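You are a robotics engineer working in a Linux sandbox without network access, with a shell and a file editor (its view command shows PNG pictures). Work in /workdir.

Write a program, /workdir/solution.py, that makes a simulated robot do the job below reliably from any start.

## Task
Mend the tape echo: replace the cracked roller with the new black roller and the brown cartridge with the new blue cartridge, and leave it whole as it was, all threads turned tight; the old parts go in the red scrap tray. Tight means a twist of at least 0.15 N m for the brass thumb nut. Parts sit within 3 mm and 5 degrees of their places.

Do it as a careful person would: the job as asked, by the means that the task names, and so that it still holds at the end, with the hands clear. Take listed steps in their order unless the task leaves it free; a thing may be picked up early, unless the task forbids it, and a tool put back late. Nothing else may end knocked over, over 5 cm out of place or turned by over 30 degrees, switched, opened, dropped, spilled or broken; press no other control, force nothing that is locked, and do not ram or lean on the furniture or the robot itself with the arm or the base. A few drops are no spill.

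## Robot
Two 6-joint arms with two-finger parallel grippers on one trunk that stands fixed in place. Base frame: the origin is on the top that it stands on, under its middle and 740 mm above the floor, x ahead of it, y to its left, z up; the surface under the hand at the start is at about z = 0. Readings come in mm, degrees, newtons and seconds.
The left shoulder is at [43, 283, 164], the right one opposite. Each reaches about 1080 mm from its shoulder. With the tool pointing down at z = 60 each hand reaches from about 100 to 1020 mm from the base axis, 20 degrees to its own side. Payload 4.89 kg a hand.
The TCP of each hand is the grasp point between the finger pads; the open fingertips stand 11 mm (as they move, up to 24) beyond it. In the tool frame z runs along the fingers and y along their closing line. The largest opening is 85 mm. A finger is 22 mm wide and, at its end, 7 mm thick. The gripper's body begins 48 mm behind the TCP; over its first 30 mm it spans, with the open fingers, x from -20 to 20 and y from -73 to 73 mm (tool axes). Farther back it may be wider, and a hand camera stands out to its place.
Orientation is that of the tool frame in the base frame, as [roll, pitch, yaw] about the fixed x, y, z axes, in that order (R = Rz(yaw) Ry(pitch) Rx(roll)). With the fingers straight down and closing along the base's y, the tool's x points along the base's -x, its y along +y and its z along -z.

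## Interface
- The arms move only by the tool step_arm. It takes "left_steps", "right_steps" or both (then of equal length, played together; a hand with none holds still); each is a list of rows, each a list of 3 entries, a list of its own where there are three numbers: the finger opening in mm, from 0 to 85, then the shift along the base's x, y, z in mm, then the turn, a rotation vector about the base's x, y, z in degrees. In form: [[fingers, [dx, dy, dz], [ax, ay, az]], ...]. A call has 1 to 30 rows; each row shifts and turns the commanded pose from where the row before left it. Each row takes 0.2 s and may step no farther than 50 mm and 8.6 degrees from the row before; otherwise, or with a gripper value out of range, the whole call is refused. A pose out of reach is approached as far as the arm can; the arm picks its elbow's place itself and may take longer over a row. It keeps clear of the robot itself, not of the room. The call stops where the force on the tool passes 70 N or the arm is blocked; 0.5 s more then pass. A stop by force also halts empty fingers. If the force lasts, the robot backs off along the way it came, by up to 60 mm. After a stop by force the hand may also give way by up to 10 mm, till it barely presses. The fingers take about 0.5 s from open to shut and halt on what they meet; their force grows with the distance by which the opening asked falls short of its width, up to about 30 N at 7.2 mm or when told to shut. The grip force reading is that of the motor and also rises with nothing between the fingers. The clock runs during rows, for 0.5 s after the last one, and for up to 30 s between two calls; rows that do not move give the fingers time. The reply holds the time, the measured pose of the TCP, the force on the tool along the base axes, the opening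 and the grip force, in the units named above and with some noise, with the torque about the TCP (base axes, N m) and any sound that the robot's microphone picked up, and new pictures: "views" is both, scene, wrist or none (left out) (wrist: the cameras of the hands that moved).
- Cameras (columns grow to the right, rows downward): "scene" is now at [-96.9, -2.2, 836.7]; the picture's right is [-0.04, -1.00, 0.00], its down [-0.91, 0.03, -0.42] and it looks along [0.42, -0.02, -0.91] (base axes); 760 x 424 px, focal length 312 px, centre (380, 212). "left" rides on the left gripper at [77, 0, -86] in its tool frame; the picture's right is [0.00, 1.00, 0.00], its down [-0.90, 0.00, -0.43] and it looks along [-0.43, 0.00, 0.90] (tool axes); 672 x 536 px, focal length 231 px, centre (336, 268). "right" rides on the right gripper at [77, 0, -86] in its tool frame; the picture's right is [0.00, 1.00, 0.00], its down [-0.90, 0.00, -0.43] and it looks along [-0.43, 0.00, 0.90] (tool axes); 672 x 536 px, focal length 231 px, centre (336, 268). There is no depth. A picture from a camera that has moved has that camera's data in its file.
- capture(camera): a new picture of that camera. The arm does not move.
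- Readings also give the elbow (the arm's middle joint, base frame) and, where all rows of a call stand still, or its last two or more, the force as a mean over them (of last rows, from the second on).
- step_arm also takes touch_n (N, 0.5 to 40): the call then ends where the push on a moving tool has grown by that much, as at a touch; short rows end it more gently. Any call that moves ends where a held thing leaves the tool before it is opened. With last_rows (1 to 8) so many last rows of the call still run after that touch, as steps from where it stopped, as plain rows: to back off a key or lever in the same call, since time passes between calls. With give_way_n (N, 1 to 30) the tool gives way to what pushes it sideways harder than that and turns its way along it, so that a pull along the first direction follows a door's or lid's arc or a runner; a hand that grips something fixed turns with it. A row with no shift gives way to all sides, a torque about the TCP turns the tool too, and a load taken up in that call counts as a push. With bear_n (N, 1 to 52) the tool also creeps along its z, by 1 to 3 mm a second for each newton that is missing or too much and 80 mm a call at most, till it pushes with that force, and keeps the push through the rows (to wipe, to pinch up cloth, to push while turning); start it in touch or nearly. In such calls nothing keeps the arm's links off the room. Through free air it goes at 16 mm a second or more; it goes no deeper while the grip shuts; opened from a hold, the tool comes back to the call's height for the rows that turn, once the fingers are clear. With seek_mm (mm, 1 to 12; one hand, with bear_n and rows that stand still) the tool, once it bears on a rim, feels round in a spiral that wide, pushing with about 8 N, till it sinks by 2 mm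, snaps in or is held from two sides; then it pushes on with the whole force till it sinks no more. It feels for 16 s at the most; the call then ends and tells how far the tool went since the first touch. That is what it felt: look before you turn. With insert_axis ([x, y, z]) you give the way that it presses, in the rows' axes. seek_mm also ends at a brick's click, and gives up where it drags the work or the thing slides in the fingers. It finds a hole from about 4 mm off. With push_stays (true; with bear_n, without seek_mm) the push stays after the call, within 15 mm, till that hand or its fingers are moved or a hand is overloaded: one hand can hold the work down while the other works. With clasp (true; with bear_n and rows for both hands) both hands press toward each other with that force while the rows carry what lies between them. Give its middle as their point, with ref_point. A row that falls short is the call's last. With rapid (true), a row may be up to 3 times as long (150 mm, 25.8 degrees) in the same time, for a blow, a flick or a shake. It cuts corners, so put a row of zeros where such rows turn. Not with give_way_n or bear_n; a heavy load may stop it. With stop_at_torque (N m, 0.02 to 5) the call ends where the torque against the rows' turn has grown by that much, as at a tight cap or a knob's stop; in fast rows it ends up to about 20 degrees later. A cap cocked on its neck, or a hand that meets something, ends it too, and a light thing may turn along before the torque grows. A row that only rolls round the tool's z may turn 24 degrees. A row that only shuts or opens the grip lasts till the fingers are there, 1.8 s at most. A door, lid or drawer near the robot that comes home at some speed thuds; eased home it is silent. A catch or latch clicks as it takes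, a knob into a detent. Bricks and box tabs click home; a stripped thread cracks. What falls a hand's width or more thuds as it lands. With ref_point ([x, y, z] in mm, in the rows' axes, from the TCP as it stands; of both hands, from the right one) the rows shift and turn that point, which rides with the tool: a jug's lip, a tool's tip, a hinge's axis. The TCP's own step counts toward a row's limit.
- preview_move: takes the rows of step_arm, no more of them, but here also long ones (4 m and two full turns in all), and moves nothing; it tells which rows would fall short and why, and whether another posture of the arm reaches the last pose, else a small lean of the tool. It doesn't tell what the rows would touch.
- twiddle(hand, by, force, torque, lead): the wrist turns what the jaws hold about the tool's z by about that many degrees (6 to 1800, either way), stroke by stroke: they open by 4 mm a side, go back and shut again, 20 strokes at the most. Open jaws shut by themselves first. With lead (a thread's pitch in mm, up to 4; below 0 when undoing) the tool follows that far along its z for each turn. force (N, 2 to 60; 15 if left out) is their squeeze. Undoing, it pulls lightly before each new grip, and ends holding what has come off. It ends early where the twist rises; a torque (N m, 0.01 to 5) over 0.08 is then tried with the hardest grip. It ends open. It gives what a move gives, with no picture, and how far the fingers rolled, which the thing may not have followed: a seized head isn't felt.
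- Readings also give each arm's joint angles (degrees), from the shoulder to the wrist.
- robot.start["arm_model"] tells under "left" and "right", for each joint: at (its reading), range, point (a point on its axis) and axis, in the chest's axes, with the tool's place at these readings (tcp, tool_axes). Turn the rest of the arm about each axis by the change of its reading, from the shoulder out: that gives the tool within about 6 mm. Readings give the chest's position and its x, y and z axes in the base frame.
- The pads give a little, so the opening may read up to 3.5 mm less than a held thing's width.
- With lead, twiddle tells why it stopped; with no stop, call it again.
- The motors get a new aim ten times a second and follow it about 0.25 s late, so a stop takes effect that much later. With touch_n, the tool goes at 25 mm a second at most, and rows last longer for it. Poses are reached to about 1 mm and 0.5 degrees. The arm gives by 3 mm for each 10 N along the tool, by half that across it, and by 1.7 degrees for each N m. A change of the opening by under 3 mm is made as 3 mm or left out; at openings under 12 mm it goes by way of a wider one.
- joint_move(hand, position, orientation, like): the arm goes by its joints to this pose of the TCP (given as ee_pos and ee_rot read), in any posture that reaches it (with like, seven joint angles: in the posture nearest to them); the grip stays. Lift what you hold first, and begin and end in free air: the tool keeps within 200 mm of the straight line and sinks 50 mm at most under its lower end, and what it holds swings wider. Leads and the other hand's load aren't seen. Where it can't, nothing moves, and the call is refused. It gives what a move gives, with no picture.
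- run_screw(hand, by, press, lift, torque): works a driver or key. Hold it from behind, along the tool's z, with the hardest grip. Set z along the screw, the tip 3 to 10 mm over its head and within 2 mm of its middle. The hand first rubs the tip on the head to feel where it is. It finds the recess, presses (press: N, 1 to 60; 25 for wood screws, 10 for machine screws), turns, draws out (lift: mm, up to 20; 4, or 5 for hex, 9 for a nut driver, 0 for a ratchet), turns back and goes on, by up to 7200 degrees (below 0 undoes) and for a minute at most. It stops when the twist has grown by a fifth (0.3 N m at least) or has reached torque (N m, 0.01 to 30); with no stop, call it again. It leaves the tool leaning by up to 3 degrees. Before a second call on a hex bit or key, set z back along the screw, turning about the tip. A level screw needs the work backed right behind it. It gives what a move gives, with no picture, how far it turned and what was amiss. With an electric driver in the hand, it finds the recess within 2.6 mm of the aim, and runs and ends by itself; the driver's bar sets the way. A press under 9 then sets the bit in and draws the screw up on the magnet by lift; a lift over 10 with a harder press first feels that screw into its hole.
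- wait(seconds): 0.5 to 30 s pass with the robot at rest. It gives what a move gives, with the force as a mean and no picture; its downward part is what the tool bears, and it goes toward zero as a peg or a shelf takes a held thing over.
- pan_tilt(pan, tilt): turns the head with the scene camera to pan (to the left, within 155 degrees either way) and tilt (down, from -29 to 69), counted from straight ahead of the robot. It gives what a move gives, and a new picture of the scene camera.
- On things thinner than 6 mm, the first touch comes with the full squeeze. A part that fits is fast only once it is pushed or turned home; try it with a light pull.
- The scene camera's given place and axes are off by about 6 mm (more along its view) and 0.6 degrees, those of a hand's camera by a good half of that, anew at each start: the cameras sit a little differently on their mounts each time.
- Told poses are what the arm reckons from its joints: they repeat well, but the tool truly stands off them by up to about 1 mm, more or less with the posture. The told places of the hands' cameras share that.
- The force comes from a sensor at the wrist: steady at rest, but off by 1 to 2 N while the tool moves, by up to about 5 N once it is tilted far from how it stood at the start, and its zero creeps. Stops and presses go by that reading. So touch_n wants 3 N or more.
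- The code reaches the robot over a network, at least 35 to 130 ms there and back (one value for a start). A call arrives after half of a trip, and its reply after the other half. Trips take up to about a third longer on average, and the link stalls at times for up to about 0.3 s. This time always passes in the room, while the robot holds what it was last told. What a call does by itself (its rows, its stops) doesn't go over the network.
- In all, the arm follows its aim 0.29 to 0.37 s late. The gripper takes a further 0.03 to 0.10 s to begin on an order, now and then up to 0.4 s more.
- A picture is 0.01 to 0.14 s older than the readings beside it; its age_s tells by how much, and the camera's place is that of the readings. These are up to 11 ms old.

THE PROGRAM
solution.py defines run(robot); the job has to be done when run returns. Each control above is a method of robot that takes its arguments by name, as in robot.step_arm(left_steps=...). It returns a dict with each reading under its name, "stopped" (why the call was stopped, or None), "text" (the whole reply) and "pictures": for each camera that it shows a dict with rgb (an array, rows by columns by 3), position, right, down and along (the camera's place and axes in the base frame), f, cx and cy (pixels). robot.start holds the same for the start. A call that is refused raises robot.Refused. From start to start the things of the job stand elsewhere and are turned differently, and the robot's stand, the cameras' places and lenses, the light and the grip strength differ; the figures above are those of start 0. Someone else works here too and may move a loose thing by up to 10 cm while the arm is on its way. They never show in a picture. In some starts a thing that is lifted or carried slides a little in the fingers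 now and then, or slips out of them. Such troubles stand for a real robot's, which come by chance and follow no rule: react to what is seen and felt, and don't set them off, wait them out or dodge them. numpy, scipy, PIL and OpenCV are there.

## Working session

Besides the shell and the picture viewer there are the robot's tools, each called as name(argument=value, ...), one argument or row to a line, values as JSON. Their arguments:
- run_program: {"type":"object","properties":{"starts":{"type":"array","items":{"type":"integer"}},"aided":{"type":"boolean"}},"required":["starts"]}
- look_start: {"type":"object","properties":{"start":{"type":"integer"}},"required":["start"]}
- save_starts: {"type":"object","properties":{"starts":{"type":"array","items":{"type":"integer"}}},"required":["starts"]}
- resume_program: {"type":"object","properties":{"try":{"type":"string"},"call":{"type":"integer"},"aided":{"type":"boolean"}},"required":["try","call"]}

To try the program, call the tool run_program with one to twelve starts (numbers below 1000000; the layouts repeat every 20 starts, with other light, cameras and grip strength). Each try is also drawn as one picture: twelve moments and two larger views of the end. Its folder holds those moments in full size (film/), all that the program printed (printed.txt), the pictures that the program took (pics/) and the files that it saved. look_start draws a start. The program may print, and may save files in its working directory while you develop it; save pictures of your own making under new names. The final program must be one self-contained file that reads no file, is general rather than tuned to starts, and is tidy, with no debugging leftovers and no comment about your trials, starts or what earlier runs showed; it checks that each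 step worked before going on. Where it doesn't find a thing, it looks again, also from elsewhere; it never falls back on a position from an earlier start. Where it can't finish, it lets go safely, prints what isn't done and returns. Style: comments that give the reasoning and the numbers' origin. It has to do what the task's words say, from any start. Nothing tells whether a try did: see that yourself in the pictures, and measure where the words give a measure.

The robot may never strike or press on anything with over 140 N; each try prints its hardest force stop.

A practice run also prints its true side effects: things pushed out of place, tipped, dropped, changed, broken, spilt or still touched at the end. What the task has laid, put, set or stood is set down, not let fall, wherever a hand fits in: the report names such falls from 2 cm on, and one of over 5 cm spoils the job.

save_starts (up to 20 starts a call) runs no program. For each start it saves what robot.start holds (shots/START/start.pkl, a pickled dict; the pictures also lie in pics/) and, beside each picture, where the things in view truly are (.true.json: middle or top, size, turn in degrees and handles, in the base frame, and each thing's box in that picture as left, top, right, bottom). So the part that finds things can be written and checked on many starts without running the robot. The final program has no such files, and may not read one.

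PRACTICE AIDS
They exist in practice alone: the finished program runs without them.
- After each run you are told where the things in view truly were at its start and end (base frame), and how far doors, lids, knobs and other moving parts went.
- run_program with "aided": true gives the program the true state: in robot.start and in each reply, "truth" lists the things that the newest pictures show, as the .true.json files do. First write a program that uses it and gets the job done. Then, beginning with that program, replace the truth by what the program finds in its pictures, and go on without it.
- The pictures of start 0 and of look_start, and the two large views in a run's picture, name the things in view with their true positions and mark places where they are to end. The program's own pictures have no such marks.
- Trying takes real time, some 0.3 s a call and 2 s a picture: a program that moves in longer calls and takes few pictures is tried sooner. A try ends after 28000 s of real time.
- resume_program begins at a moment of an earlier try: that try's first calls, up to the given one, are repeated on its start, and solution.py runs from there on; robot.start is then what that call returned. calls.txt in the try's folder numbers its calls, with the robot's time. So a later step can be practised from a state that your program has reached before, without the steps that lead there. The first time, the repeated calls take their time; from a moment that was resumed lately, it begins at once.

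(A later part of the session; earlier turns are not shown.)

```bash
cd /workdir; cat src/c_models.py src/f_bench.py
```

```text
# ---------------------------------------------------------------------------------------------
# The tape echo. Its frame lies on the table under its middle: x to the back, y to the left.
# All measures (mm) were taken from calibrated pictures of the device and its parts.
# ---------------------------------------------------------------------------------------------

DECK = 80.
CONTROLS = [np.array([-54.9, y, DECK]) for y in (0, -45, -90)]
ECHO = boxes((-90, 90, -135, 135, 0, DECK), (-65, -45, -100, 10, DECK, 92),  # body, controls
             (25, 31, 82, 88, DECK, 130), (25, 31, -88, -82, DECK, 130),  # studs
             (9, 13, -40, -36, DECK, 105), (24, 30, -41, -35, DECK, 96),  # roller post, capstan
             (51, 63, -66, -10, DECK, 96),  # tape heads
             *[(28 + s * 34, 28 + s * 36.5, 3.6, 60.4, DECK, 88) for s in (1, -1)],  # cartridge brackets
             *[(28 + s * 12, 28 + s * 34, y, y + 2.6, DECK, 88) for s in (1, -1) for y in (3.6, 57.8)])
TRAY_FLOOR = 4.
TRAY = boxes((-60, 60, -75, 75, 0, TRAY_FLOOR), *[(s * 56, s * 60, -75, 75, 0, 25) for s in (1, -1)],
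             *[(-60, 60, s * 71, s * 75, 0, 25) for s in (1, -1)])
BOARD = boxes((-50, 50, -75, 75, 0, 8))
# The leaflet is an A3 sheet that leans back by 30 degrees; its frame lies at the middle of its foot.
LEAFLET = boxes(*[(x, 195, -210, 210, 0, min(265, (x + 20) * np.sqrt(3))) for x in range(0, 160, 20)])
LEAFLET_FACE = turn(Y, -60)


def deck_edges(eye):
    """What is printed or fixed on the deck and shows with the cover on or off."""
    found = [rectangle(DECK * Z, 82, 126.8, LIGHT, 5, 4)]
    for place in CONTROLS:
        found += [circle(place, 13.3, STRIPE, 32, 0.3), cylinder(eye, place + 2.6 * Z, 9.25, 8, DARK, 24)]
    return np.vstack(found)


def tray_edges(eye):
    return block(eye, 12.5 * Z, (60, 75, 12.5), ANY, 6, 3)


def board_edges(eye):
    return rectangle(8 * Z, 50, 75, LIGHT, 6, 3)


def leaflet_edges(eye):
    """The sheet's outline, the lines between its panels and the frame in the last one."""
    found = [rectangle(159 * X, 149, 210, ANY, 12), rectangle(np.array([73, -149, 0]), 32, 45, DARK, 12),
             segment((148, -200, 0), (148, 200, 0), X, ANY, 12)]
    return np.vstack(found + [segment((20, y, 0), (278, y, 0), Y, STRIPE, 12, 1.) for y in (-100, 0, 100)])


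def placed(model, pose):
    """A model's edges in the frame in which it has this pose."""
    def edges(eye):
        rows = model(carry(inv(pose), eye))
        rows[:, :9] = (rows[:, :9].reshape(-1, 3) @ pose[:3, :3].T).reshape(-1, 9)
        rows[:, :3] += pose[:3, 3]
        return rows
    return edges


def joined(*models):
    return lambda eye: np.vstack([model(eye) for model in models])


# ---------------------------------------------------------------------------------------------
# The loose parts. A part's frame lies where the pads pinch it, with the echo's axes when seated.
# ---------------------------------------------------------------------------------------------


def nut_edges(eye):
    """A knurled wheel with a bore, and a hub underneath."""
    found = [cylinder(eye, ORIGIN, 12.9, 9.1, ANY, 40, crease=True)]
    if eye[2] > 30:
        found.append(circle(4.55 * Z, 2.6, ANY, 10))
    if eye[2] < -30:
        found.append(circle(-8.15 * Z, 2.6, ANY, 10))
    return np.vstack(found)


def cap_edges(eye):
    found = [cylinder(eye, ORIGIN, 8, 10, ANY, 32, crease=True)]
    if eye[2] < -30:
        found.append(circle(-5 * Z, 2.6, DARK, 12))
    return np.vstack(found)


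def roller_edges(eye, is_black):
    """A tyre round a brass bush. The perished one is tan, and no darker than the table."""
    found = [cylinder(eye, ORIGIN, 12.3, 13, DARK if is_black else ANY, 40, crease=not is_black)]
    if abs(eye[2]) > 30:
        found.append(circle(6.5 * np.sign(eye[2]) * Z, 6.2, ANY, 16))
    return np.vstack(found)


def cartridge_edges(eye):
    """A rounded box with two labels and a reel on top."""
    found = [block(eye, ORIGIN, (33.2, 25.5, 10), ANY, 3, 4.6)]
    if eye[2] > 30:
        found += [rectangle(np.array([x, 0, 10]), 2.8, 19.1, LIGHT, 4, 0.8) for x in (-25.7, 25.7)]
        found.append(circle(10 * Z, 15.4, DARK, 24))
    return np.vstack(found)


def cover_marks(eye):
    """The cover's mushroom knob and the eight slots in its lid."""
    found = [cylinder(eye, ORIGIN, 10.7, 9.8, DARK, 32)]
    for y in (-52, -44, -36, -28, 28, 36, 44, 52):
        found += [segment((-27, y, -11.5), (27, y, -11.5), Y, STRIPE, 4, 1.),
                  samples(np.array([[-29.9, y, -11.5], [29.9, y, -11.5]]), Y, [-X, X], DARK)]
    return np.vstack(found)


def cover_edges(eye):
    outline = block(eye, -29.4 * Z, (50, 100, 18), ANY, 8)
    return np.vstack([outline, cover_marks(eye)]) if eye[2] > 10 else outline


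# A paint tells a part's pixels by their tint against the table's wood (see View.tint), by their
# shade (how much darker they are than what lies round them) and by how odd their hue is there.
def brass(red, yellow, light, shade, odd):
    glaring = (yellow < -0.33) & (light > 0.25)
    return ((yellow > 0.45) & (red < 0.25)) | glaring


def scarlet(red, yellow, light, shade, odd):
    return (red > 0.35) & (yellow < 0.2)


def blue(red, yellow, light, shade, odd):
    return (yellow < -0.42) & (red < -0.3) & (light < 0.3)


def black(red, yellow, light, shade, odd):
    return (light < -0.45) & (shade > 0.45) & (red + yellow < -0.05)


def brown(red, yellow, light, shade, odd):
    return ((shade > 0.18) | (odd > 0.14)) & (red > -0.1) & (red < 0.28) & (yellow > -0.1) & (yellow < 0.3)


def wood(red, yellow, light, shade, odd):
    return (abs(red) < 0.13) & (abs(yellow) < 0.15) & (light > -0.9)


def tan(*tint):
    return brown(*tint) | wood(*tint)


def bush(red, yellow, light, shade, odd):
    """The brass in a roller's bore: it lies in shade, so it is duller than a nut."""
    return brass(red, yellow, light, shade, odd) | ((yellow - red > 0.2) & (odd > 0.16))


class Kind:
    """What all parts of one make have in common."""

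    def __init__(self, edges, paint, shape, width, depth, is_round=True, two_sided=False):
        self.edges, self.paint, self.shape = edges, paint, boxes(*shape)
        # The paints by which it is spotted, and how wide their patches are. Tan is much like the table.
        self.marks = [(bush, 12), (brown, width)] if paint is tan else [(paint, width)]
        self.width = width  # between the pads
        self.depth = depth  # how far below the part's origin the fingertips go
        self.is_round, self.two_sided = is_round, two_sided
        self.foot = -self.shape[:, 0, 2].min()
        self.points = hull_points(self.shape, 12)
        if is_round:
            flat = self.points[:, :2]
            flat[:] = unit(flat) * abs(flat).max(1, keepdims=True)

    def attitudes(self):
        """Ways to lie from which an edge fit reaches any other, the likely ones first."""
        if self.is_round:
            leaning = [turn(Z, yaw) @ turn(Y, tilt) for tilt in (35, 90) for yaw in range(0, 360, 45)]
            return [np.eye(4), turn(Y, 180)] + leaning
        faces = np.eye(4), turn(Y, 180), turn(X, 90), turn(Y, 90)
        return [turn(Z, yaw) @ face for face in faces for yaw in range(0, 180, 15)]

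    def grip(self, spin=0., pitch=0., depth=None, side=0.):
        """The tool's pose in the part's frame; without pitch it comes straight from above."""
        reach = fingertip(self.span(spin)) - (self.depth if depth is None else depth)
        return turn(Z, spin) @ turn(Y, pitch) @ shift(side, 0, reach) @ DOWN

    def span(self, spin):
        """The width between the pads; only a cartridge is wider one way than the other."""
        return 2 * self.shape[0, 1, 0] if abs(wrap(spin, 180)) > 45 else self.width


NUT = Kind(nut_edges, brass, [(-13, 13, -13, 13, -4.6, 4.6), (-6, 6, -6, 6, -8.15, 0)], 26, 5.8)
CAP = Kind(cap_edges, scarlet, [(-8, 8, -8, 8, -5, 5.5)], 16, 3.8)
ROLLERS = [Kind(functools.partial(roller_edges, is_black=paint is black), paint,
                [(-12.3, 12.3, -12.3, 12.3, -6.5, 6.5)], 24, 4.8, two_sided=True) for paint in (tan, black)]
CARTRIDGES = [Kind(cartridge_edges, paint, [(-33, 33, -25, 25, -10, 10)], 50, 3, is_round=False)
              for paint in (brown, blue)]
COVER = Kind(cover_edges, black, [(-10.7, 10.7, -10.7, 10.7, -5, 5), (-50, 50, -100, 100, -47.4, -11.4)],
             21, 8.5, is_round=False)


class Part:
    """One loose part: its place on the echo, and where it was last seen (None if unknown)."""

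    def __init__(self, name, kind, seat):
        self.name, self.kind, self.seat, self.pose = name, kind, shift(*seat), None


# ---------------------------------------------------------------------------------------------
# The bench: what stands where on the table
# ---------------------------------------------------------------------------------------------

CELL = 4.  # mm; the maps cover all that the working arm can reach in front of the robot
CELLS = np.stack(np.meshgrid(np.arange(0, 900, CELL), np.arange(-700, 800, CELL), [0.], indexing='ij'), -1)[:, :, 0]


def cell_of(points):
    index = np.round((np.asarray(points)[..., :2] - CELLS[0, 0, :2]) / CELL).astype(int)
    return tuple(np.moveaxis(np.clip(index, 0, np.array(CELLS.shape[:2]) - 1), -1, 0))


def disc(radius):
    size = 2 * int(np.ceil(radius / CELL)) + 1
    return cv2.getStructuringElement(cv2.MORPH_ELLIPSE, (size, size))


def height_map(solids):
    """The highest of the solids over each cell."""
    corners = [carry(pose, list(itertools.product(*box.T))) for pose, shape in solids for box in shape]
    heights = np.zeros(CELLS.shape[:2], np.float32)
    for box in sorted(corners, key=lambda box: box[:, 2].max()):
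        cv2.fillConvexPoly(heights, cv2.convexHull(np.c_[cell_of(box)[::-1]].astype(np.int32)), box[:, 2].max())
    return heights


def seen_from_above(view, layer, z, solids=()):
    """A layer of a picture laid out on the map at height z, and the cells that are in view."""
    points = CELLS + z * Z
    return view.pick(layer, view.project(points)), view.sees(points.reshape(-1, 3), solids).reshape(CELLS.shape[:2])


def best_rectangle(layer, seen, half_x, half_y):
    """The pose on the map of the rectangle along whose sides the layer steps up inward the most.

    The steps are capped, so that four faint sides count for more than one glaring one.
    """
    slope = [cv2.Sobel(layer, cv2.CV_32F, *order, ksize=5) / 32 for order in ((0, 1), (1, 0))]
    slope = np.nan_to_num(np.dstack(slope)) * cv2.erode(seen.astype(np.uint8), disc(8))[..., None]
    best = -np.inf, None
    for yaw in range(-90, 90, 4):
        fits, frame = 0, turn(Z, yaw)
        for axis in (0, 1):
            rim = rectangle(ORIGIN, half_x, half_y, ANY, 2)
            kernel = np.zeros((61, 61), np.float32)
            np.add.at(kernel, tuple(np.round(carry(frame, rim[:, :3])[:, :2].T / CELL + 30).astype(int)),
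                      -rim[:, 6 + axis] / len(rim))
            fits += cv2.filter2D(np.clip(slope @ frame[:2, axis], -0.2, 0.2).astype(np.float32), -1, kernel)
        cell = np.unravel_index(fits.argmax(), fits.shape)
        best = max(best, (fits[cell], standing(CELLS[cell], yaw)), key=lambda pair: pair[0])
    return best[1]


FLAT = [6, 6, 0.01, 0.01, 0.01, 5]  # slack of a thing that stands on the table
SHIFTED = [6, 6, 6, 1, 1, 5]  # of a part whose attitude is taken as known
FREE = [5, 5, 5, 12, 12, 10]  # of a part that may lie any way
CERTAIN, LIKELY = 0.78, 0.6  # likenesses


class Bench:
    def __init__(self):
        self.echo = self.tray = self.board = self.leaflet = None
        self.nuts = [Part(f'{side} thumb nut', NUT, (28, y, 124.15)) for side, y in (('left', 85), ('right', -85))]
        self.cover, self.cap = Part('cover', COVER, (28, 0, 127.4)), Part('red cap', CAP, (11, -38, 102))
        self.rollers = [Part(name, kind, (11, -38, 89.5))
                        for name, kind in zip(('cracked roller', 'new roller'), ROLLERS)]
        self.cartridges = [Part(name, kind, (28, 32, 90))
                           for name, kind in zip(('brown cartridge', 'blue cartridge'), CARTRIDGES)]
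        self.parts = [*self.nuts, self.cover, self.cap, *self.rollers, *self.cartridges]
        self.wood = np.zeros(5)  # the table's tint
        self.bare = np.zeros(CELLS.shape[:2], bool)  # where the table is known to be empty
        self.clutter = np.full(CELLS.shape[:2], 280, np.float32)  # how high unknown things may stand

    def seat(self, part):
        return self.echo @ part.seat

    def offset(self, part):
        """How far a part lies from its seat: sideways, upward and in degrees."""
        off = inv(self.seat(part)) @ part.pose
        spin = 0 if part.kind.is_round else abs(wrap(heading(off), 180))
        return norm(off[:2, 3]), off[2, 3], max(tilt(off), spin)

    def supports(self, but=None):
        """The solids that a part can rest on."""
        fixed = [(self.echo, ECHO), (self.tray, TRAY), (self.board, BOARD)]
        loose = [(part.pose, part.kind.shape) for part in self.parts if part is not but]
        return [solid for solid in fixed + loose if solid[0] is not None]

    def solids(self, but=None):
        return self.supports(but) + ([] if self.leaflet is None else [(self.leaflet, LEAFLET)])

    def heights(self, but=None):
        return np.maximum(height_map(self.solids(but)), self.clutter)

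    def painted(self, view, paint):
        if paint not in view.masks:
            view.masks[paint] = paint(*np.moveaxis(view.tint - self.wood, 2, 0)).astype(np.float32)
        return view.masks[paint]

    def spots(self, view, paint, width):
        """The middles of the patches in a picture that have this paint and about this width."""
        mask = cv2.morphologyEx(self.painted(view, paint).astype(np.uint8), cv2.MORPH_CLOSE, np.ones((3, 3)))
        _, _, stats, middles = cv2.connectedComponentsWithStats(mask)
        found = []
        for area, middle in zip(stats[1:, cv2.CC_STAT_AREA], middles[1:]):
            depth = carry(inv(view.pose), view.at_height(middle, 10))[2]
            if area > 5 and 0.12 < area * (depth / view.f / width) ** 2 < 6:
                found.append(middle)
        return found

    def read_wood(self, views):
        """Bare wood makes up most of what lies within easy reach."""
        near = (abs(CELLS[..., 0] - 300) < 150) & (abs(CELLS[..., 1]) < 550)
        tints = [tint[seen & near] for tint, seen in (seen_from_above(view, view.tint[..., :3], 0) for view in views)]
        self.wood[:3] = np.median(np.vstack(tints), axis=0)

    def find_echo(self, views):
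        """Two brass spots as far apart as the studs suggest a pose; the edges decide."""
        best = 0.3, None
        left, right = (nut.seat[:3, 3] for nut in self.nuts)
        for view in views:
            spots = [view.at_height(spot, left[2]) for spot in self.spots(view, brass, NUT.width)]
            for a, b in itertools.permutations(spots, 2):
                if abs(norm(a - b) - norm(left - right)) < 12:
                    yaw = np.degrees(np.arctan2(*(a - b)[1::-1])) - 90
                    guess = standing((a + b) / 2, yaw) @ shift(*-(left + right) / 2)
                    pose, found = self.fit_closed_echo([view], guess, FLAT, (5, 4, 3, 2, 2))
                    best = max(best, (found, pose), key=lambda pair: pair[0])
        self.echo = best[1]
        return self.echo is not None

    def fit_closed_echo(self, views, guess, slack, reaches, mount_slack=None):
        model = joined(deck_edges, placed(cover_marks, self.cover.seat))
        lid = [(guess @ self.cover.seat, COVER.shape[1:])]
        return fit(views, model, guess, slack, reaches, lid, mount_slack)

    def find_rectangle(self, views, layer_of, shape, model):
        """The pose of a flat thing that stands out in a layer of the pictures, or None."""
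        best, (half_x, half_y, height) = (0.4, None), shape[:, 1].max(0)
        for view in views:
            guess = best_rectangle(*seen_from_above(view, layer_of(view), height, self.solids()), half_x, half_y)
            pose, found = fit(views, model, guess, FLAT, (6, 4, 3, 2, 2), self.solids())
            best = max(best, (found, pose), key=lambda pair: pair[0])
        return best[1]

    def find_tray(self, views):
        self.tray = None
        self.tray = self.find_rectangle(views, lambda view: self.painted(view, scarlet), TRAY, tray_edges)
        return self.tray is not None

    def find_board(self, views):
        """The board is wood too, but paler and less red than the table; other hues are left out."""
        def paleness(view):
            red, yellow, light = np.moveaxis(view.tint - self.wood, 2, 0)[:3]
            return np.where((abs(red) < 0.3) & (abs(yellow) < 0.25), light - red, np.nan).astype(np.float32)

        self.board = None
        self.board = self.find_rectangle(views, paleness, BOARD, board_edges)

    def find_leaflet(self, views):
        """Its picture of the blue cartridge suggests a pose; the edges decide."""
        best, model, picture = (0.3, None), placed(leaflet_edges, LEAFLET_FACE), carry(LEAFLET_FACE, (215, 48, 0))
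        for view in views:
            for spot, yaw in itertools.product(self.spots(view, blue, 50), range(-30, 31, 6)):
                guess = standing(view.at_height(spot, picture[2]), yaw) @ shift(*-picture)
                pose, found = fit(views, model, guess, [10, 10, 2, 0.01, 0.01, 4], (6, 4, 3, 2))
                best = max(best, (found, pose), key=lambda pair: pair[0])
        self.leaflet = best[1]

    def map_table(self, views):
        """Mark the bare table, and how high the rest may stand.

        Glare and shadows move with the camera, so one picture with wood in it clears a cell.
        A small strange patch is a part, a large one a heap of cloth or, if that was not
        found, the leaflet.
        """
        bare, seen = np.zeros((2, *CELLS.shape[:2]), bool)
        for view in views:
            is_wood, in_view = seen_from_above(view, self.painted(view, wood), 0, self.solids())
            bare, seen = bare | (in_view & (is_wood > 0.5)), seen | in_view
        known = cv2.dilate((height_map(self.solids()) > 0).astype(np.uint8), disc(14)) > 0
        strange = seen & ~bare & ~known & (CELLS[..., 0] > 200)
        strange = cv2.morphologyEx(strange.astype(np.uint8), cv2.MORPH_OPEN, disc(8))
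        strange = cv2.morphologyEx(strange, cv2.MORPH_CLOSE, disc(16))
        _, patches, stats, _ = cv2.connectedComponentsWithStats(strange)
        small = stats[patches, cv2.CC_STAT_AREA] * CELL ** 2 < 85 ** 2
        self.clutter = (strange * np.where(small, 25, 280 if self.leaflet is None else 70)).astype(np.float32)
        self.bare = bare & (strange == 0)
        if self.leaflet is not None:  # the table ends behind it, and the floor is wood too
            self.bare &= carry(inv(self.leaflet), CELLS)[..., 0] < 190

    def paint_share(self, views, part, paint, points):
        """For each row of points on a part, how many show the paint in the pictures that see them."""
        flat, painted, seen = points.reshape(-1, 3), 0, 0
        for view in views:
            in_view = view.sees(flat, self.solids(part))
            painted += in_view * view.pick(self.painted(view, paint), view.project(points)).ravel()
            seen += in_view
        painted, seen = (count.reshape(points.shape[:2]).sum(1) for count in (painted, seen))
        return painted / np.maximum(seen, 1.5 * points.shape[1])

    def suspects(self, views, part, near):
        """Points where a part might rest, going by its paint; the likeliest first."""
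        kind, found = part.kind, []
        ground = height_map(self.supports(part))
        highest = cv2.dilate(ground, disc(100 if kind is COVER else kind.width / 2)) + kind.foot + 16
        on_table = cv2.dilate((self.bare | (ground > 0)).astype(np.uint8), disc(44)) > 0
        decoys = [other.pose[:3, 3] for other in self.parts if other.pose is not None and other is not part]
        decoys += list(carry(self.echo, CONTROLS))
        for view, (paint, width) in itertools.product(views, kind.marks):
            patch = circle(ORIGIN, 0.36 * width, ANY, 10)[:, :3]
            for spot in self.spots(view, paint, width):
                points = np.array([view.at_height(spot, z) for z in np.arange(kind.foot - 2, 200, 3)])
                cells = cell_of(points)
                points = points[on_table[cells] & (points[:, 2] < highest[cells]) & view.sees(points, self.solids(part))]
                if len(points):
                    shares = self.paint_share(views, part, paint, points[:, None] + patch)
                    best = points[shares > shares.max() - 0.02].mean(0)
                    on_cloth = self.clutter[cell_of(best)] > 25
                    doubt = norm((best - near)[:2]) / 600 + 0.5 * on_cloth + 0.4 * (paint is not kind.marks[0][0])
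                    found.append((shares.max() - doubt, best))
        chosen = []
        for _, point in sorted(found, key=lambda pair: -pair[0]):
            if all(norm((point - other)[:2]) > 14 for other in chosen + decoys):
                chosen.append(point)
        return chosen

    def refit(self, views, part, guess, slack, reaches=(5, 4, 3, 2, 2, 1.5)):
        """Fit a part to the pictures. Returns how like it they are, by edges and paint, and the pose."""
        kind = part.kind
        pose, found = fit(views, kind.edges, guess, slack, reaches, self.solids(part))
        core = carry(pose, 0.7 * kind.points[norm(kind.points, axis=1) < kind.width])
        return found * min(1, 0.3 + 2.5 * self.paint_share(views, part, kind.paint, core[None])[0]), pose

    def can_lie(self, part, pose):
        """A part neither floats, nor sinks into the table, nor takes the place of another."""
        points = carry(pose, part.kind.points)
        others = [(other.pose, other.kind.shape) for other in self.parts
                  if other.pose is not None and other is not part and COVER not in (other.kind, part.kind)]
        rests = (points[:, 2] - self.clutter[cell_of(points)]).min() < 13 or clearance(points, self.supports(part)) < 8
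        return rests and points[:, 2].min() > -6 and clearance(carry(pose, 0.5 * part.kind.points), others) > 0

    def floor(self, pose):
        """The height of the flat surface under a pose: the deck, the board, the tray's floor or the table."""
        for frame, shape, z in ((self.echo, ECHO, DECK), (self.board, BOARD, 8), (self.tray, TRAY, TRAY_FLOOR)):
            if frame is not None and (abs(carry(inv(frame), pose[:3, 3])[:2]) < shape[:, 1, :2].max(0)).all():
                return z
        return 0

    def dropped(self, part, pose):
        """The pose moved up or down till the part stands on that surface."""
        return raised(pose, self.floor(pose) - carry(pose, part.kind.points)[:, 2].min())

    def settle(self, views, part, guess):
        """Fit a part freely; if it comes out nearly level, lying flat on what is under it is the likelier."""
        likeness, pose = self.refit(views, part, guess, FREE)
        if part.kind.two_sided and tilt(pose) > 90:
            pose = pose @ turn(X, 180)
        if min(tilt(pose), 180 - tilt(pose)) < 16:
            level = shift(*pose[:3, 3]) @ inv(tipped(pose[:3, 2] * np.sign(pose[2, 2]))) @ shift(*-pose[:3, 3]) @ pose
            down = self.dropped(part, level)
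            level, play = (down, 0.3) if down[2, 3] < DECK and norm(down - level) < 3 else (level, 4)
            flat = self.refit(views, part, level, [4, 4, play, 0.01, 0.01, 4], (3, 2, 2, 1.5))
            if flat[0] > likeness - 0.07:
                likeness, pose = flat
        return likeness * (1 if self.can_lie(part, pose) else 0.4), pose

    def identify(self, views, part, guess):
        """The likeness and pose of a part near the guess: as guessed, on its seat, or lying any way."""
        kind = part.kind
        steps = [np.array([x, y, 0]) * kind.width / 4.5 for x in (0, -1, 1) for y in (0, -1, 1)]

        def likeliest(poses, slack, count):
            """Shifting a pose without tilting it finds the part from farther off than a free fit does."""
            fits = [self.refit(views, part, pose, slack, (kind.width / 4, kind.width / 6, 3, 2)) for pose in poses]
            return [pose for _, pose in sorted(fits, key=lambda pair: -pair[0])[:count]]

        def starts():
            yield guess
            if norm((self.seat(part) - guess)[:2, 3]) < 20:
                yield from (raised(self.seat(part), up) for up in (0, 5))
            for point in self.suspects(views, part, guess[:3, 3])[:3] + [guess[:3, 3]]:
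                flat = [standing(point + step, heading(guess)) for step in steps]
                yield from likeliest([self.dropped(part, pose) for pose in flat], FLAT, 1)
                yield from likeliest([shift(*point) @ attitude for attitude in kind.attitudes()], SHIFTED, 6)
            middle = best[1][:3, 3]  # by now a better middle than the paint gives
            for step in steps[:5:4] + steps[8:]:
                yield from likeliest([shift(*middle + step) @ attitude for attitude in kind.attitudes()], SHIFTED, 4)

        best = 0, guess
        for start in starts():
            likeness, pose = self.settle(views, part, start)
            if tilt(pose) > 90 and likeness > 0.3:  # a bare outline fits either way up
                upright = self.settle(views, part, pose @ turn(X, 180))
                likeness, pose = upright if upright[0] > likeness - 0.1 else (likeness, pose)
            best = max(best, (likeness, pose), key=lambda pair: pair[0])
            if best[0] > CERTAIN:
                break
        return best
```

```bash
cd /workdir; cat src/m_arm.py; cat src/z_dev.py
```

```text
# ---------------------------------------------------------------------------------------------
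# An arm: where it can go, and moving it
# ---------------------------------------------------------------------------------------------

class Setback(Exception):
    """A step did not work out; it may be tried again."""


class OutOfReach(Setback):
    """The arm would not get there, and has not moved."""


class Lost(Setback):
    """A part was looked for everywhere and not found."""


def lean_and_yaw(tool):
    """Split a tool's orientation into its lean from straight down (rotation vector) and its yaw."""
    lean = tipped(-tool[:3, 2])
    return untwist(lean)[3:], heading(inv(lean) @ tool @ inv(DOWN))


class Arm:
    LINK_RADIUS = 58  # of the wrist's housings and the forearm
    WRIST_ROLL = 165  # of the 175 degrees that the last joint has either way

    def __init__(self, robot, side):
        self.robot, self.side, self.reply = robot, side, robot.start
        model, chest = robot.start['arm_model'][side], shift(*robot.start['chest position'])
        chest[:3, :3] = np.array(robot.start['chest axes']).T
        self.driven = [i for i, axis in enumerate(model['axis']) if norm(axis) > 0.5]
        self.axes = unit(np.array(model['axis'])[self.driven] @ chest[:3, :3].T)
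        self.pivots = carry(chest, model['point'])[self.driven]
        self.rest, self.limits = np.array(model['at'])[self.driven], np.array(model['range'])[self.driven]
        self.rest_tool = shift(*model['tcp'])
        self.rest_tool[:3, :3] = Rotation.from_matrix(np.array(model['tool_axes']).T).as_matrix()
        self.rest_tool = chest @ self.rest_tool
        self.base = self.pivots[0] * (1, 1, 0)
        self.aim, self.grip = self.pose, 85.
        self.mount = np.eye(4)  # how the camera truly sits, against its told place
        self.heard = ''  # all sounds so far

    def read(self, name):
        return np.array(self.reply[f'{self.side}_{name}'], float)

    @property
    def pose(self):
        pose = shift(*self.read('ee_pos'))
        pose[:3, :3] = Rotation.from_euler('xyz', self.read('ee_rot'), degrees=True).as_matrix()
        return pose

    @property
    def joints(self):
        return self.read('joint angles')[self.driven]

    def radius(self, point):
        return norm((point - self.base)[..., :2], axis=-1)

    def forward(self, joints):
        """The tool's pose and the joints' pivots and axes at these angles."""
        turns = Rotation.from_rotvec(self.axes * (joints - self.rest)[:, None], degrees=True).as_matrix()
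        chain, pivots, axes = np.eye(4), [], []
        for rotation, pivot, axis in zip(turns, self.pivots, self.axes):
            pivots.append(carry(chain, pivot))
            axes.append(chain[:3, :3] @ axis)
            link = shift(*(pivot - rotation @ pivot))
            link[:3, :3] = rotation
            chain = chain @ link
        return chain @ self.rest_tool, np.array(pivots), np.array(axes)

    def solve(self, tool):
        """Joint angles for a tool pose, in the posture that the arm started in, or None."""
        joints = self.rest.copy()
        here, there = (pose[:3, 3] - self.base for pose in (self.rest_tool, tool))
        swing = np.degrees(np.arctan2(np.cross(here, there)[2], here[:2] @ there[:2]))
        joints[0] += swing * self.axes[0, 2]
        joints[5] += wrap(lean_and_yaw(tool)[1] - lean_and_yaw(self.forward(joints)[0])[1]) * self.axes[5, 2]
        for _ in range(25):
            pose, pivots, axes = self.forward(joints)
            error = np.r_[tool[:3, 3] - pose[:3, 3], untwist(tool @ inv(pose))[3:]]
            if norm(error) < 0.3:
                joints[5] = wrap(joints[5])
                inside = ((joints > self.limits[:, 0] + 5) & (joints < self.limits[:, 1] - 5)).all()
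                straight_wrist = abs(np.sin(np.radians(joints[4]))) < 0.3
                return joints if inside and not straight_wrist and abs(joints[5]) < self.WRIST_ROLL else None
            slope = np.c_[np.radians(np.cross(axes, pose[:3, 3] - pivots)), axes].T
            step = np.linalg.solve(slope.T @ slope + 1e-3 * np.eye(6), slope.T @ error)
            joints += step / max(1, abs(step).max() / 25)
        return None

    def posture(self, tool):
        """As solve, but None also where the hand or the wrist would come too near the arm's own base."""
        if self.radius(tool[:3, 3]) < 170 or self.radius(carry(tool, -220 * Z)) < 250:
            return None
        return self.solve(tool)

    def link_points(self, joints):
        """Points along the middle of the forearm and the wrist."""
        tool, pivots, _ = self.forward(joints)
        wrist = pivots[5] - 100 * tool[:3, 2]
        chain = [pivots[2], pivots[3], pivots[4], wrist, pivots[5] - 30 * tool[:3, 2]]
        return np.vstack([np.linspace(a, b, int(norm(b - a) / 30) + 2) for a, b in zip(chain, chain[1:])])

    def line(self, start, end, pace, turn_pace=8., berth=260.):
        """Poses from start to end, pace mm apart at most.

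        The yaw goes the way round that keeps the last joint inside its range, and the path bends
        round the arm's own base at the distance berth.
        """
        (lean_a, yaw_a), (lean_b, yaw_b) = lean_and_yaw(start), lean_and_yaw(end)
        yaw = wrap(yaw_b - yaw_a)
        if abs(yaw) > 1 or norm(end[:3, 3] - start[:3, 3]) > 60:
            first, last = self.joints if start is self.aim else self.solve(start), self.solve(end)
            if first is not None and last is not None:
                needed = (last[5] - first[5]) * self.axes[5, 2] + (last[0] - first[0]) * self.axes[0, 2]
                yaw += 360 * round((needed - yaw) / 360)
        count = int(max(1, np.ceil(norm(end[:3, 3] - start[:3, 3]) / pace),
                        np.ceil((abs(yaw) + norm(lean_b - lean_a)) / turn_pace)))
        nearest = min(berth, self.radius(start[:3, 3]), self.radius(end[:3, 3]))
        poses = []
        for t in np.arange(1, count + 1) / count:
            point = start[:3, 3] + t * (end[:3, 3] - start[:3, 3])
            point[:2] += (point - self.base)[:2] * max(0, nearest / self.radius(point) - 1)
            poses.append(shift(*point) @ turn(lean_a + t * (lean_b - lean_a), 1) @ turn(Z, yaw_a + t * yaw) @ DOWN)
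        return poses

    def rows(self, poses, grips=None):
        """Rows through these poses, and the aim after them.

        The robot keeps one decimal of each step, so every step is rounded here and the next one
        makes up for it.
        """
        aim, rows = self.aim.copy(), []
        for pose, grip in zip(poses, grips or itertools.repeat(self.grip)):
            step = np.round(pose[:3, 3] - aim[:3, 3], 1)
            spin = np.round(untwist(pose @ inv(aim))[3:], 1)
            aim[:3, 3] += step
            aim[:3, :3] = turn(spin, 1)[:3, :3] @ aim[:3, :3]
            rows.append([float(grip), step.tolist(), spin.tolist()])
        return rows, aim

    def can_follow(self, poses):
        """Ask the robot whether the arm gets through these poses without meeting itself."""
        poses = poses[::-1][::len(poses) // 30 + 1][::-1]
        try:
            text = self.robot.preview_move(**{f'{self.side}_steps': self.rows(poses)[0]})['text']
        except self.robot.Refused:
            return False
        return 'fall short' not in text

    def run(self, poses, grips=None, **options):
        """Follow the poses, one a row. Returns why the robot stopped, or None."""
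        for i in range(0, len(poses), 30):
            rows, aim = self.rows(poses[i:i + 30], grips and grips[i:i + 30])
            try:
                self.reply = self.robot.step_arm(**{f'{self.side}_steps': rows}, **options)
            except self.robot.Refused as refusal:
                raise Setback(str(refusal)) from refusal
            self.aim, self.grip = aim, rows[-1][0]
            self.heard += ''.join(line for line in self.reply['text'].splitlines() if line.startswith('heard'))
            short = 'out of reach' in self.reply['text']
            if self.reply['stopped'] or short or 'bear_n' in options:
                self.aim = self.pose
            if self.reply['stopped'] or short:
                return self.reply['stopped'] or 'out of reach'
        return None

    def follow(self, poses, grips=None):
        """Follow poses through free air; any stop is a setback."""
        stopped = self.run(poses, grips)
        if stopped:
            raise Setback(stopped)
        # In free air the tool rests within 1 mm and 0.5 degrees of its aim; beyond that my reckoning is off.
        off = untwist(inv(self.aim) @ self.pose)
        if (norm(off[:3]) > 1.2 or norm(off[3:5]) > 0.5) and norm(self.read('contact_force')) < 3:
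            self.aim = self.pose

    def go(self, goal, pace=40.):
        self.follow(self.line(self.aim, goal, pace) + [goal])

    def swing_to(self, bearing, radius):
        """Swing the whole arm round its base, at its height, to this bearing and radius."""
        start, out = self.aim, (self.aim[:3, 3] - self.base) * (1, 1, 0)
        swing, stretch = bearing - np.degrees(np.arctan2(out[1], out[0])), (radius - norm(out)) * unit(out)
        self.follow([standing(self.base, share * swing) @ shift(*(share * stretch - self.base)) @ start
                     for share in np.arange(1, 46) / 45])

    def fingers(self, opening):
        self.run([self.aim] * 3, [opening] * 3)
        return float(self.read('width'))

    def twiddle(self, **options):
        self.reply = self.robot.twiddle(hand=self.side, **options)
        self.aim, self.grip = self.pose, min(85., round(float(self.read('width'))))
        return self.reply['text']

    def look(self):
        picture = self.robot.capture(camera=self.side)['pictures'][self.side]
        return View(picture, self.mount, [(self.pose, hand_shape(self.read('width')))])


# ======== development only ========
import pickle, time, traceback, builtins
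np.set_printoptions(precision=2, suppress=True, linewidth=200)
_S = dict(log=None, robot=None)
def _say(*a): builtins.print(*a, file=_S['log'], flush=True)
def print(*a):
    _say('PRINT', *a)
    if not _S.get('quiet'): builtins.print(*a)
def note(tag, name, score=None, pose=None, *more):
    r = _S['robot']; s = ''
    if pose is not None:
        s = '%s tilt %.1f yaw %.1f' % (pose[:3, 3].round(1), tilt(pose), heading(pose))
        key = {'echo': 'green tape', 'red cap': 'roller cap', 'new roller': 'black roller'}.get(name, name.split()[-1] if 'nut' in name else name)
        ts = [t for t in (r.truth or []) if key in t['name'] and 'centre' in t]
        if ts:
            off = {'nut': -1.6, 'cover': -20.4, 'green tape': 65, 'roller cap': .5}.get(key, 0)
            c = carry(pose, off * Z); t = min(ts, key=lambda t: norm(t['centre'] - c))
            s += ' | err %s t%s y%s' % ((c - t['centre']).round(1), t['tilt'], t['yaw'])
    m = _S['mender']; b = m.bench
    if r.f: pickle.dump(('note', dict(tag=tag, name=name, score=score, pose=pose, n=r.n), dict(echo=b.echo, tray=b.tray, board=b.board, leaflet=b.leaflet, wood=b.wood, poses=[p.pose for p in b.parts],
        mount=m.arm.mount, held=m.held and m.held.name, hold=m.hold, maps=(b.bare, b.clutter) if tag == 'done' else None)), r.f); r.f.flush()
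    _say('  *', r.n, tag, name, '' if score is None else '%.2f' % score, s, *[np.round(m, 2) for m in more])
class _Rec:
    def __init__(s, robot):
        s.r = robot; s.start = robot.start; s.Refused = robot.Refused; s.n = 0; s.truth = robot.start.get('truth'); s.f = open('rec.pkl', 'wb')
        s.keep('start', {}, robot.start)
    def keep(s, name, k, r):
        if s.f:
            r = dict(r); r['pictures'] = {c: {a: b for a, b in p.items() if a != 'rgb'} for c, p in (r.get('pictures') or {}).items()}
            pickle.dump((name, k, r), s.f); s.f.flush()
    def __getattr__(s, name):
        def call(**k):
            s.n += 1
            try: r = getattr(s.r, name)(**k)
            except s.Refused as e:
                _say(s.n, name, 'REFUSED', e); s.keep(name, k, {'refused': str(e)}); raise
            s.keep(name, k, r)
            if name == 'capture': s.truth = r.get('truth')
            elif name == 'preview_move':
                if 'fall short' in r['text']: _say(s.n, 'preview', r['text'][:200].replace('\n', ' '))
            else:
                h = 'right' if 'right_steps' in k or k.get('hand') == 'right' else 'left'
                ex = [x[:110] for x in r['text'].split('\n') if not x.startswith(('left_', 'right_', 'time_s', 'chest', 'head pan', 'left joints', 'right joints', 'stopped in', 'left elbow', 'right elbow'))]
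                _say(s.n, 't%.0f' % r['time_s'], name[:4], len(k.get(h + '_steps', ())), *['%s=%s' % (a, b) for a, b in k.items() if 'steps' not in a], r[h + '_ee_pos'], r[h + '_ee_rot'], 'F', r[h + '_contact_force'], 'w', r[h + '_width'], (r['stopped'] or '')[:90], *ex)
            return r
        return call
_init = Mender.__init__
def _init2(s, robot): _init(s, robot); _S['mender'] = s
Mender.__init__ = _init2
_run = run
def run(robot):
    _S['log'] = _S['log'] or open('log.txt', 'w'); _S['robot'] = _Rec(robot); t = time.process_time()
    try: _run(_S['robot'])
    except Exception: print(traceback.format_exc()[-900:])
    _say('cpu', time.process_time() - t)
```

```bash
cd /workdir; cat src/n_hand.py
```

```text
# ---------------------------------------------------------------------------------------------
# The working hand: getting about, finding a part, taking it and setting it down
# ---------------------------------------------------------------------------------------------

class Hand:
    HOVER = 40  # mm back along the tool from where it grips
    # Places from which the hand's camera sees all that the arm can reach: from high up, and nearer.
    HIGH = (430, 400, 500, 0), (430, 120, 500, 0), (350, -100, 490, -50)
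    LOW = (400, 560, 300, 30), (450, 330, 300, 0), (280, 200, 300, 0), (420, 0, 300, 0), (220, -120, 300, -90), (
        380, -260, 300, -45)

    def __init__(self, robot):
        self.robot, self.arm, self.bench = robot, Arm(robot, 'left'), Bench()
        self.held = None  # the part between the fingers
        self.hold = np.eye(4)  # its pose in the tool frame
        self.apparent_hold = None  # the same as one picture gave it, with that picture's bias

    # ----- getting about

    def bulk(self, opening=None):
        """Points all over the hand and what it holds, in the tool frame."""
        points = hull_points(hand_shape(self.arm.read('width') if opening is None else opening), 11)
        return np.vstack([points, carry(self.hold, self.held.kind.points)]) if self.held else points

    def ceiling(self):
        """A map of the height that is safe to pass at.

        A load goes low, so that it would not fall far; the empty hand keeps well clear. Both pass
        over what someone may have moved by up to 100 mm: a part (21 mm high), or the parked cover.
        """
        heights, cover = cv2.dilate(self.bench.heights(self.held), disc(18)), self.bench.cover
        if cover is not self.held and cover.pose is not None and cover.pose[2, 3] < DECK:
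            heights = np.maximum(heights, cv2.dilate(height_map([(cover.pose, COVER.shape)]), disc(100)) - 5)
        return np.maximum(heights, 20) + (12 if self.held else 22)

    @staticmethod
    def rise_needed(tool, bulk, ceiling):
        points = carry(tool, bulk)
        return (ceiling[cell_of(points)] - points[:, 2]).max()

    def cleared(self, tool):
        return raised(tool, max(0, self.rise_needed(tool, self.bulk(85), self.ceiling())))

    def route(self, goal, opening=None):
        """Poses that take the tool up, over all that is in the way, and down to the goal."""
        start, ceiling = self.arm.aim, self.ceiling() + (0 if self.held else 8)
        bulk = np.vstack([self.bulk(), self.bulk(opening)])
        berth = 340 if self.held is self.bench.cover else 260
        poses = np.array([start] + self.arm.line(start, goal, 10, 4, berth))
        if self.held:
            poses[:, 2, 3] = min(start[2, 3], goal[2, 3])
        lowest = poses[:, 2, 3] + [max(0, self.rise_needed(pose, bulk, ceiling)) for pose in poses]
        lowest[0] = max(lowest[0], start[2, 3])
        # Ramps in place of steps, as the arm lags and would cut corners.
        steps = [untwist(inv(a) @ b)[3:] for a, b in zip(poses, poses[1:])]
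        along = np.r_[0, np.cumsum(norm(np.diff(poses[:, :2, 3], axis=0), axis=1) + norm(steps, axis=1))]
        poses[:, 2, 3] = (lowest - 1.5 * abs(along - along[:, None])).max(1)
        pace = 28 if self.held else 45
        path = self.arm.line(start, poses[0], pace) + [poses[0]] if poses[0, 2, 3] > start[2, 3] + 1 else [poses[0]]
        for pose, following in zip(poses[1:], poses[2:]):
            step = untwist(inv(path[-1]) @ following)
            if norm(step[:3]) > pace or norm(step[3:]) > 8.3:
                path.append(pose)
        path += [poses[-1]] * 2
        return path + self.arm.line(poses[-1], goal, pace) + [goal] if poses[-1, 2, 3] > goal[2, 3] + 0.1 else path

    def travel(self, goal, opening=None):
        """Go to the goal. The fingers change their opening only once they have risen clear."""
        path = self.route(goal, opening)
        if not self.arm.can_follow(path):
            raise OutOfReach('the arm cannot get there')
        rising = sum(norm(pose[:2, 3] - path[0][:2, 3]) < 0.5 for pose in path[:len(path) // 2])
        later = self.arm.grip if opening is None else opening
        self.arm.follow(path, [self.arm.grip] * rising + [later] * (len(path) - rising))

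    def has_room(self, tool, openings, part, margin):
        """Whether the hand and the arm fit in at this pose, with the part itself left out."""
        points = carry(tool, np.vstack([hull_points(hand_shape(opening), 7) for opening in openings]))
        if points[:, 2].min() < min(margin, 0.8) or (self.bench.clutter[cell_of(points)] > points[:, 2] + 25).any():
            return False
        if clearance(points, self.bench.solids(part)) < margin:
            return False
        joints = self.arm.posture(tool)
        if joints is None:
            return False
        links, heights = self.arm.link_points(joints), cv2.dilate(self.bench.heights(part), disc(Arm.LINK_RADIUS))
        return (links[:, 2] - heights[cell_of(links)]).min() > Arm.LINK_RADIUS

    def feel(self, goal, force=5., expected=0., pace=4.):
        """Go straight to the goal, or as far as a touch. Returns the distance that was left.

        The force reading is noisy in motion, so a touch that comes earlier than expected mm from
        the goal counts only if it comes again at the same place.
        """
        way, left = unit(goal[:3, 3] - self.arm.aim[:3, 3]), np.inf
        for _ in range(4):
            stopped = self.arm.run(self.arm.line(self.arm.aim, goal, pace), touch_n=force)
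            if stopped and 'force on the tool changed' not in stopped:
                raise Setback(stopped)
            before, left = left, (goal[:3, 3] - self.arm.pose[:3, 3]) @ way
            if not stopped or left < expected or before - left < 0.7:
                break
        return left

    # ----- finding a part

    def look(self):
        if self.held:
            self.held.pose = self.arm.pose @ self.hold
        return self.arm.look()

    def look_from(self, tool):
        """A picture from this pose, as a list that is empty if the arm cannot get there."""
        if self.arm.posture(tool) is None:
            return []
        try:
            self.travel(tool, None if self.held else 85)
        except OutOfReach:
            return []
        return [self.look()]

    def close_views(self, point, spread, height, count, part=None):
        """Pictures of what lies within spread of a point, from near by and from different sides."""
        ceiling, bulk, options = self.ceiling(), self.bulk(None if self.held else 85), []
        ring = point + circle(ORIGIN, spread, ANY, 8)[:, :3]
        now = lean_and_yaw(self.arm.aim)[1]
        for yaw, ahead, aside in itertools.product(range(-180, 180, 30), (0, 70), (0, -60, 60)):
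            tool = standing(point, yaw) @ shift(ahead, aside, height + ahead / 2) @ DOWN
            tool = raised(tool, max(0, self.rise_needed(tool, bulk, ceiling)))
            eye = carry(tool, CAMERA)
            unseen = hidden(ring, eye, self.bench.solids(part) + [(tool, hand_shape(85))]).mean()
            cost = norm(eye - point) + 300 * unseen + 0.15 * abs(wrap(yaw - now)) + 0.2 * abs(yaw) + 0.3 * abs(aside)
            options.append((cost, eye, tool))
        views = []
        for _, eye, tool in sorted(options, key=lambda option: option[0]):
            if len(views) < count and all(norm(eye - view.eye) > 70 for view in views):
                views += self.look_from(tool)
        return views

    def inspect(self, part, guess):
        """Look closely for a part round the guess. Returns whether its pose is now known.

        A find that is doubtful, or far from the middle of the pictures, has to stand a second look.
        """
        for again in range(3):
            height = (90 if part.kind is COVER else 65) + 12 * (again % 2)
            views = self.close_views(guess[:3, 3], part.kind.width / 2, height, 2, part)
            if len(views) < 2:
                return False
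            likeness, pose = self.bench.identify(views, part, guess)
            note('inspect', part.name, likeness, pose)
            if likeness < LIKELY:
                return False
            off = norm(pose[:3, 3] - guess[:3, 3])
            if (likeness > CERTAIN and off < 30) or (again and off < 3):
                part.pose = pose
                if pose[2, 3] > DECK:
                    self.check_echo(views, part)
                return True
            guess = pose
        return False

    def check_echo(self, views, measured):
        """The echo may slide a little when it is worked on; seated parts go with it, save one just measured."""
        bench = self.bench
        solids = [(part.pose, part.kind.shape) for part in bench.parts if part.pose is not None]
        echo, found = fit(views, deck_edges, bench.echo, [3, 3, 0.01, 0.01, 0.01, 1], (8, 6, 4, 3, 2, 1.5), solids)
        note('echo', 'echo', found, echo, untwist(inv(bench.echo) @ echo))
        if found > 0.5:
            for part in bench.parts:
                if part is not measured and part.pose is not None and bench.offset(part)[0] < 4:
                    part.pose = echo @ inv(bench.echo) @ part.pose
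            bench.echo = echo

    def overview(self, places):
        """Pictures from these places (x, y, z, yaw), each raised as far as is needed."""
        tools = [self.cleared(standing(place[:3], place[3]) @ DOWN) for place in places]
        return [view for tool in tools for view in self.look_from(tool)]

    def search(self, part, views, near):
        return any(self.inspect(part, shift(*point)) for point in self.bench.suspects(views, part, near[:3, 3])[:4])

    def locate(self, part):
        """Find a part: where it was last, else wherever its paint shows from higher up."""
        last = part.pose
        if last is not None and self.inspect(part, last):
            return
        for places in (self.HIGH, self.LOW):
            if self.search(part, self.overview(places), self.bench.echo if last is None else last):
                return
        raise Lost(f'the {part.name} is not to be seen')

    def confirm(self, part):
        """Refine a part's place from one more picture. Returns False if it should show there and does not."""
        view = self.look()
        if view.sees(carry(part.pose, part.kind.points), self.bench.solids(part)).mean() < 0.5:
            return True
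        likeness, pose = self.bench.refit([view], part, part.pose, [2, 2, 0.05, 0.1, 0.1, 2], (3, 2, 1.5))
        note('confirm', part.name, likeness, pose)
        if likeness > 0.5:
            part.pose = pose
        return likeness > 0.4

    # ----- taking a part

    def grip_at(self, part, grip, width):
        """The opening with which the hand gets to this grip, and the tool's pose, or None."""
        for spare, lift in itertools.product((14, 9), (0, 1, 2)):
            tool = part.pose @ grip @ shift(z=-lift)
            if self.has_room(tool, (width, width + spare), part, 0.8):
                hover = tool @ shift(z=-self.HOVER)
                if not self.has_room(hover, (width + spare,), part, 3):
                    return None
                reachable = self.arm.can_follow(self.route(hover, width + spare) + [tool])
                return (grip @ shift(z=-lift), width, width + spare) if reachable else None
        return None

    def working_grip(self, part):
        """A grip from straight above on a part that stands upright, or None."""
        if tilt(part.pose) > 5:
            return None
        kind, yaw = part.kind, heading(part.pose)
        wanted = heading(self.bench.echo) - yaw if kind.is_round else 0 if abs(yaw) < 90 else 180
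        for spin in sorted(range(-180, 180, 15 if kind.is_round else 180), key=abs):
            found = self.grip_at(part, kind.grip(wanted + spin), kind.width)
            if found:
                return found
        return None

    def righting_grip(self, part):
        """The grip that brings a part nearest to upright when it is set down again, or None.

        The hand may lean by 50 degrees to take and by 30 to set down, so a part on its side needs
        one such move and one that lies upside down needs two.
        """
        kind, options = part.kind, []
        spins = range(0, 360, 15 if kind.is_round or kind is COVER else 90)
        for spin, pitch in itertools.product(spins, range(-180, 180, 10)):
            tool = part.pose @ kind.grip(spin, pitch)
            lean, askew = angle(tool[:3, 2], -Z), abs(90 - angle(tool[:3, 1], Z))
            if lean < 52:
                cost = lean + askew + abs(pitch) + 3 * max(0, abs(pitch) - 30) + 0.05 * abs(lean_and_yaw(tool)[1])
                options.append((cost, spin, pitch, lean))
        for _, spin, pitch, lean in sorted(options)[:150]:
            low_side = np.sign((part.pose @ kind.grip(spin, pitch) @ DOWN)[2, 0])
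            for depth, side in ((None, 0), (kind.depth - 2, 3), (1, 5), (1, 7)):
                found = self.grip_at(part, kind.grip(spin, pitch, depth, low_side * side), kind.span(spin))
                if found:
                    return found
        return None

    def grasp(self, part, grip, width, opening):
        """Close the fingers on a part, looking at it twice more on the way."""
        self.travel(part.pose @ grip @ shift(z=-self.HOVER), opening)
        if not self.confirm(part):
            raise Setback(f'the {part.name} has moved')
        self.arm.go(part.pose @ grip @ shift(z=-self.HOVER + 8))
        short = self.feel(part.pose @ grip, 6, 2)
        if short > 3.5:
            raise Setback(f'the fingers met something above the {part.name}')
        if short > 0.9:
            self.arm.go(self.arm.pose @ shift(z=-1.5))
        self.confirm(part)
        self.close_on(part, width)

    def pinch(self, part, width):
        if not -4.5 < self.arm.fingers(0) - width < 3.5:
            self.arm.fingers(min(85, width + 14))
            raise Setback(f'the fingers missed the {part.name}')

    def close_on(self, part, width):
        """Take hold. The pads centre the part and square it up; its frame is spun to face the hand."""
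        self.pinch(part, width)
        hold = inv(self.arm.pose) @ part.pose
        spin = heading(inv(hold) @ inv(DOWN)) if tilt(part.pose) < 60 else 0
        hold = hold @ turn(Z, spin if part.kind.is_round else 180 * round(spin / 180))
        hold[1, 3] = 0
        self.held, self.hold = part, hold
        self.apparent_hold = self.see_hold(self.look(), hold)

    def is_holding(self):
        return self.held is not None and self.arm.grip == 0 and self.arm.read('width') > 8

    def draw(self, distance, force=25.):
        """Lift the held part slowly along its own axis, off whatever it sits on or in."""
        axis = (self.arm.aim @ self.hold)[:3, 2] if tilt(self.arm.aim @ self.hold) < 5 else Z
        if self.feel(shift(*distance * axis) @ self.arm.aim, force) > 4:
            raise Setback(f'the {self.held.name} is stuck')

    def see_hold(self, view, hold):
        """How the held part looks to sit, or None: it can slide along the pads, and swivel between them."""
        kind, tool, results = self.held.kind, self.arm.pose, []
        slack = [1.5, 0.5, 3, 0.5, 8, 3 if kind is COVER else 0.3]
        for swivel, slide in ((0, 0), (0, 3), (-12, 0), (12, 0)):
            guess = tool @ shift(*hold[:3, 3] + slide * Z) @ turn(Y, swivel) @ shift(*-hold[:3, 3]) @ hold
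            results.append(fit([view], kind.edges, guess, slack, (4, 3, 2, 2, 1.5, 1.5)))
        pose, found = max(results, key=lambda result: result[1] + 0.05 * (result is results[0]))
        note('hold', self.held.name, found, pose, untwist(inv(tool @ self.hold) @ pose))
        return inv(tool) @ pose if found > 0.4 else None

    def check_hold(self, view):
        """Correct the hold if it has clearly changed since the grasp.

        One picture is good to about 1 mm across its line of sight, and tells little along it.
        """
        before = self.hold if self.apparent_hold is None else self.apparent_hold
        now = self.see_hold(view, before)
        if now is not None:
            slide = norm(np.cross((now - before)[:3, 3], unit(CAMERA)))
            swivel = np.radians(norm(untwist(inv(before) @ now)[3:])) * self.held.kind.shape[:, 1, 0].max()
            if max(slide, swivel) > 1.1:
                self.hold, self.apparent_hold = now @ inv(before) @ self.hold, now

    # ----- setting a part down

    def landing(self, empty, level, margin):
        """The tool's pose that sets the held part down near by, on empty cells with a margin round it."""
        part, here = self.held, self.arm.pose @ self.hold
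        room = cv2.distanceTransform(empty.astype(np.uint8), cv2.DIST_L2, 5) * CELL
        lean = -untwist(tipped((DOWN @ self.hold)[:3, 2]))[3:]
        attitude = turn(lean * min(1, 30 / max(norm(lean), 1e-6)), 1) @ DOWN
        attitude = shift(*-(attitude @ self.hold)[:3, 3] * (1, 1, 0)) @ attitude
        attitude = raised(attitude, level - carry(attitude, self.bulk())[:, 2].min())
        footprint = np.unique(np.round(carry(attitude @ self.hold, part.kind.points) * (1, 1, 0) / CELL), axis=0) * CELL
        width, now = self.arm.read('width'), lean_and_yaw(self.arm.aim)[1]
        places = CELLS[::2, ::2][room[::2, ::2] > margin + part.kind.width / 2]
        options = []
        for yaw in range(-180, 180, 15):
            free = room[cell_of(places[:, None] + carry(turn(Z, yaw), footprint))].min(1)
            cost = norm((places - here[:3, 3])[:, :2], axis=1) + 0.4 * abs(wrap(yaw - now)) + 0.4 * abs(yaw)
            cost -= 3 * np.minimum(free, 2 * margin)
            options += [(c, yaw, tuple(place)) for c, place in zip(cost[free > margin], places[free > margin])]
        for _, yaw, place in sorted(options)[:3000:3]:
            tool = standing(place, yaw) @ attitude
            if self.has_room(raised(tool, 5), (width + 16,), part, 3) and self.arm.can_follow(self.route(tool)):
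                return tool
        return None

    def set_down(self, tool):
        """Lower the held part till it is felt to stand, and let go."""
        self.travel(raised(tool, 16))
        short = self.feel(raised(tool, -6), 4, 9)
        if short > 6 + 12:
            raise Setback(f'something is in the way of the {self.held.name}')
        self.let_go()

    def let_go(self):
        part = self.held
        part.pose = self.arm.pose @ self.hold
        self.held = None
        self.arm.fingers(min(85, round(float(self.arm.read('width'))) + 12))
        self.arm.go(self.arm.aim @ shift(z=-self.HOVER), pace=15)

    def park(self):
        """Set the held part down on the bare table, with room for the fingers round it.

        It goes neither close to an arm's base, nor so far out that the arm could not rise over it.
        """
        bench, radius = self.bench, self.arm.radius(CELLS)
        empty = bench.bare & (bench.heights(self.held) == 0) & (CELLS[..., 0] > 130)
        empty &= (radius > 225) & (radius < 790) & (norm(CELLS - self.arm.base * (1, -1, 1), axis=2) > 225)
        for margin in (14, 6) if self.held.kind is COVER else (28, 16):
            tool = self.landing(empty, 0, margin)
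            if tool is not None:
                return self.set_down(tool)
        raise Setback(f'there is no room for the {self.held.name}')

    def take(self, part):
        """Get a part that has just been located into the working grip; if it lies badly, move it first."""
        for _ in range(5):
            grip = self.working_grip(part)
            if grip:
                return self.grasp(part, *grip)
            grip = self.righting_grip(part)
            if not grip:
                raise Setback(f'the fingers cannot get at the {part.name}')
            self.grasp(part, *grip)
            self.draw(15)
            self.park()
            self.locate(part)
        raise Setback(f'the {part.name} does not stay upright')
```

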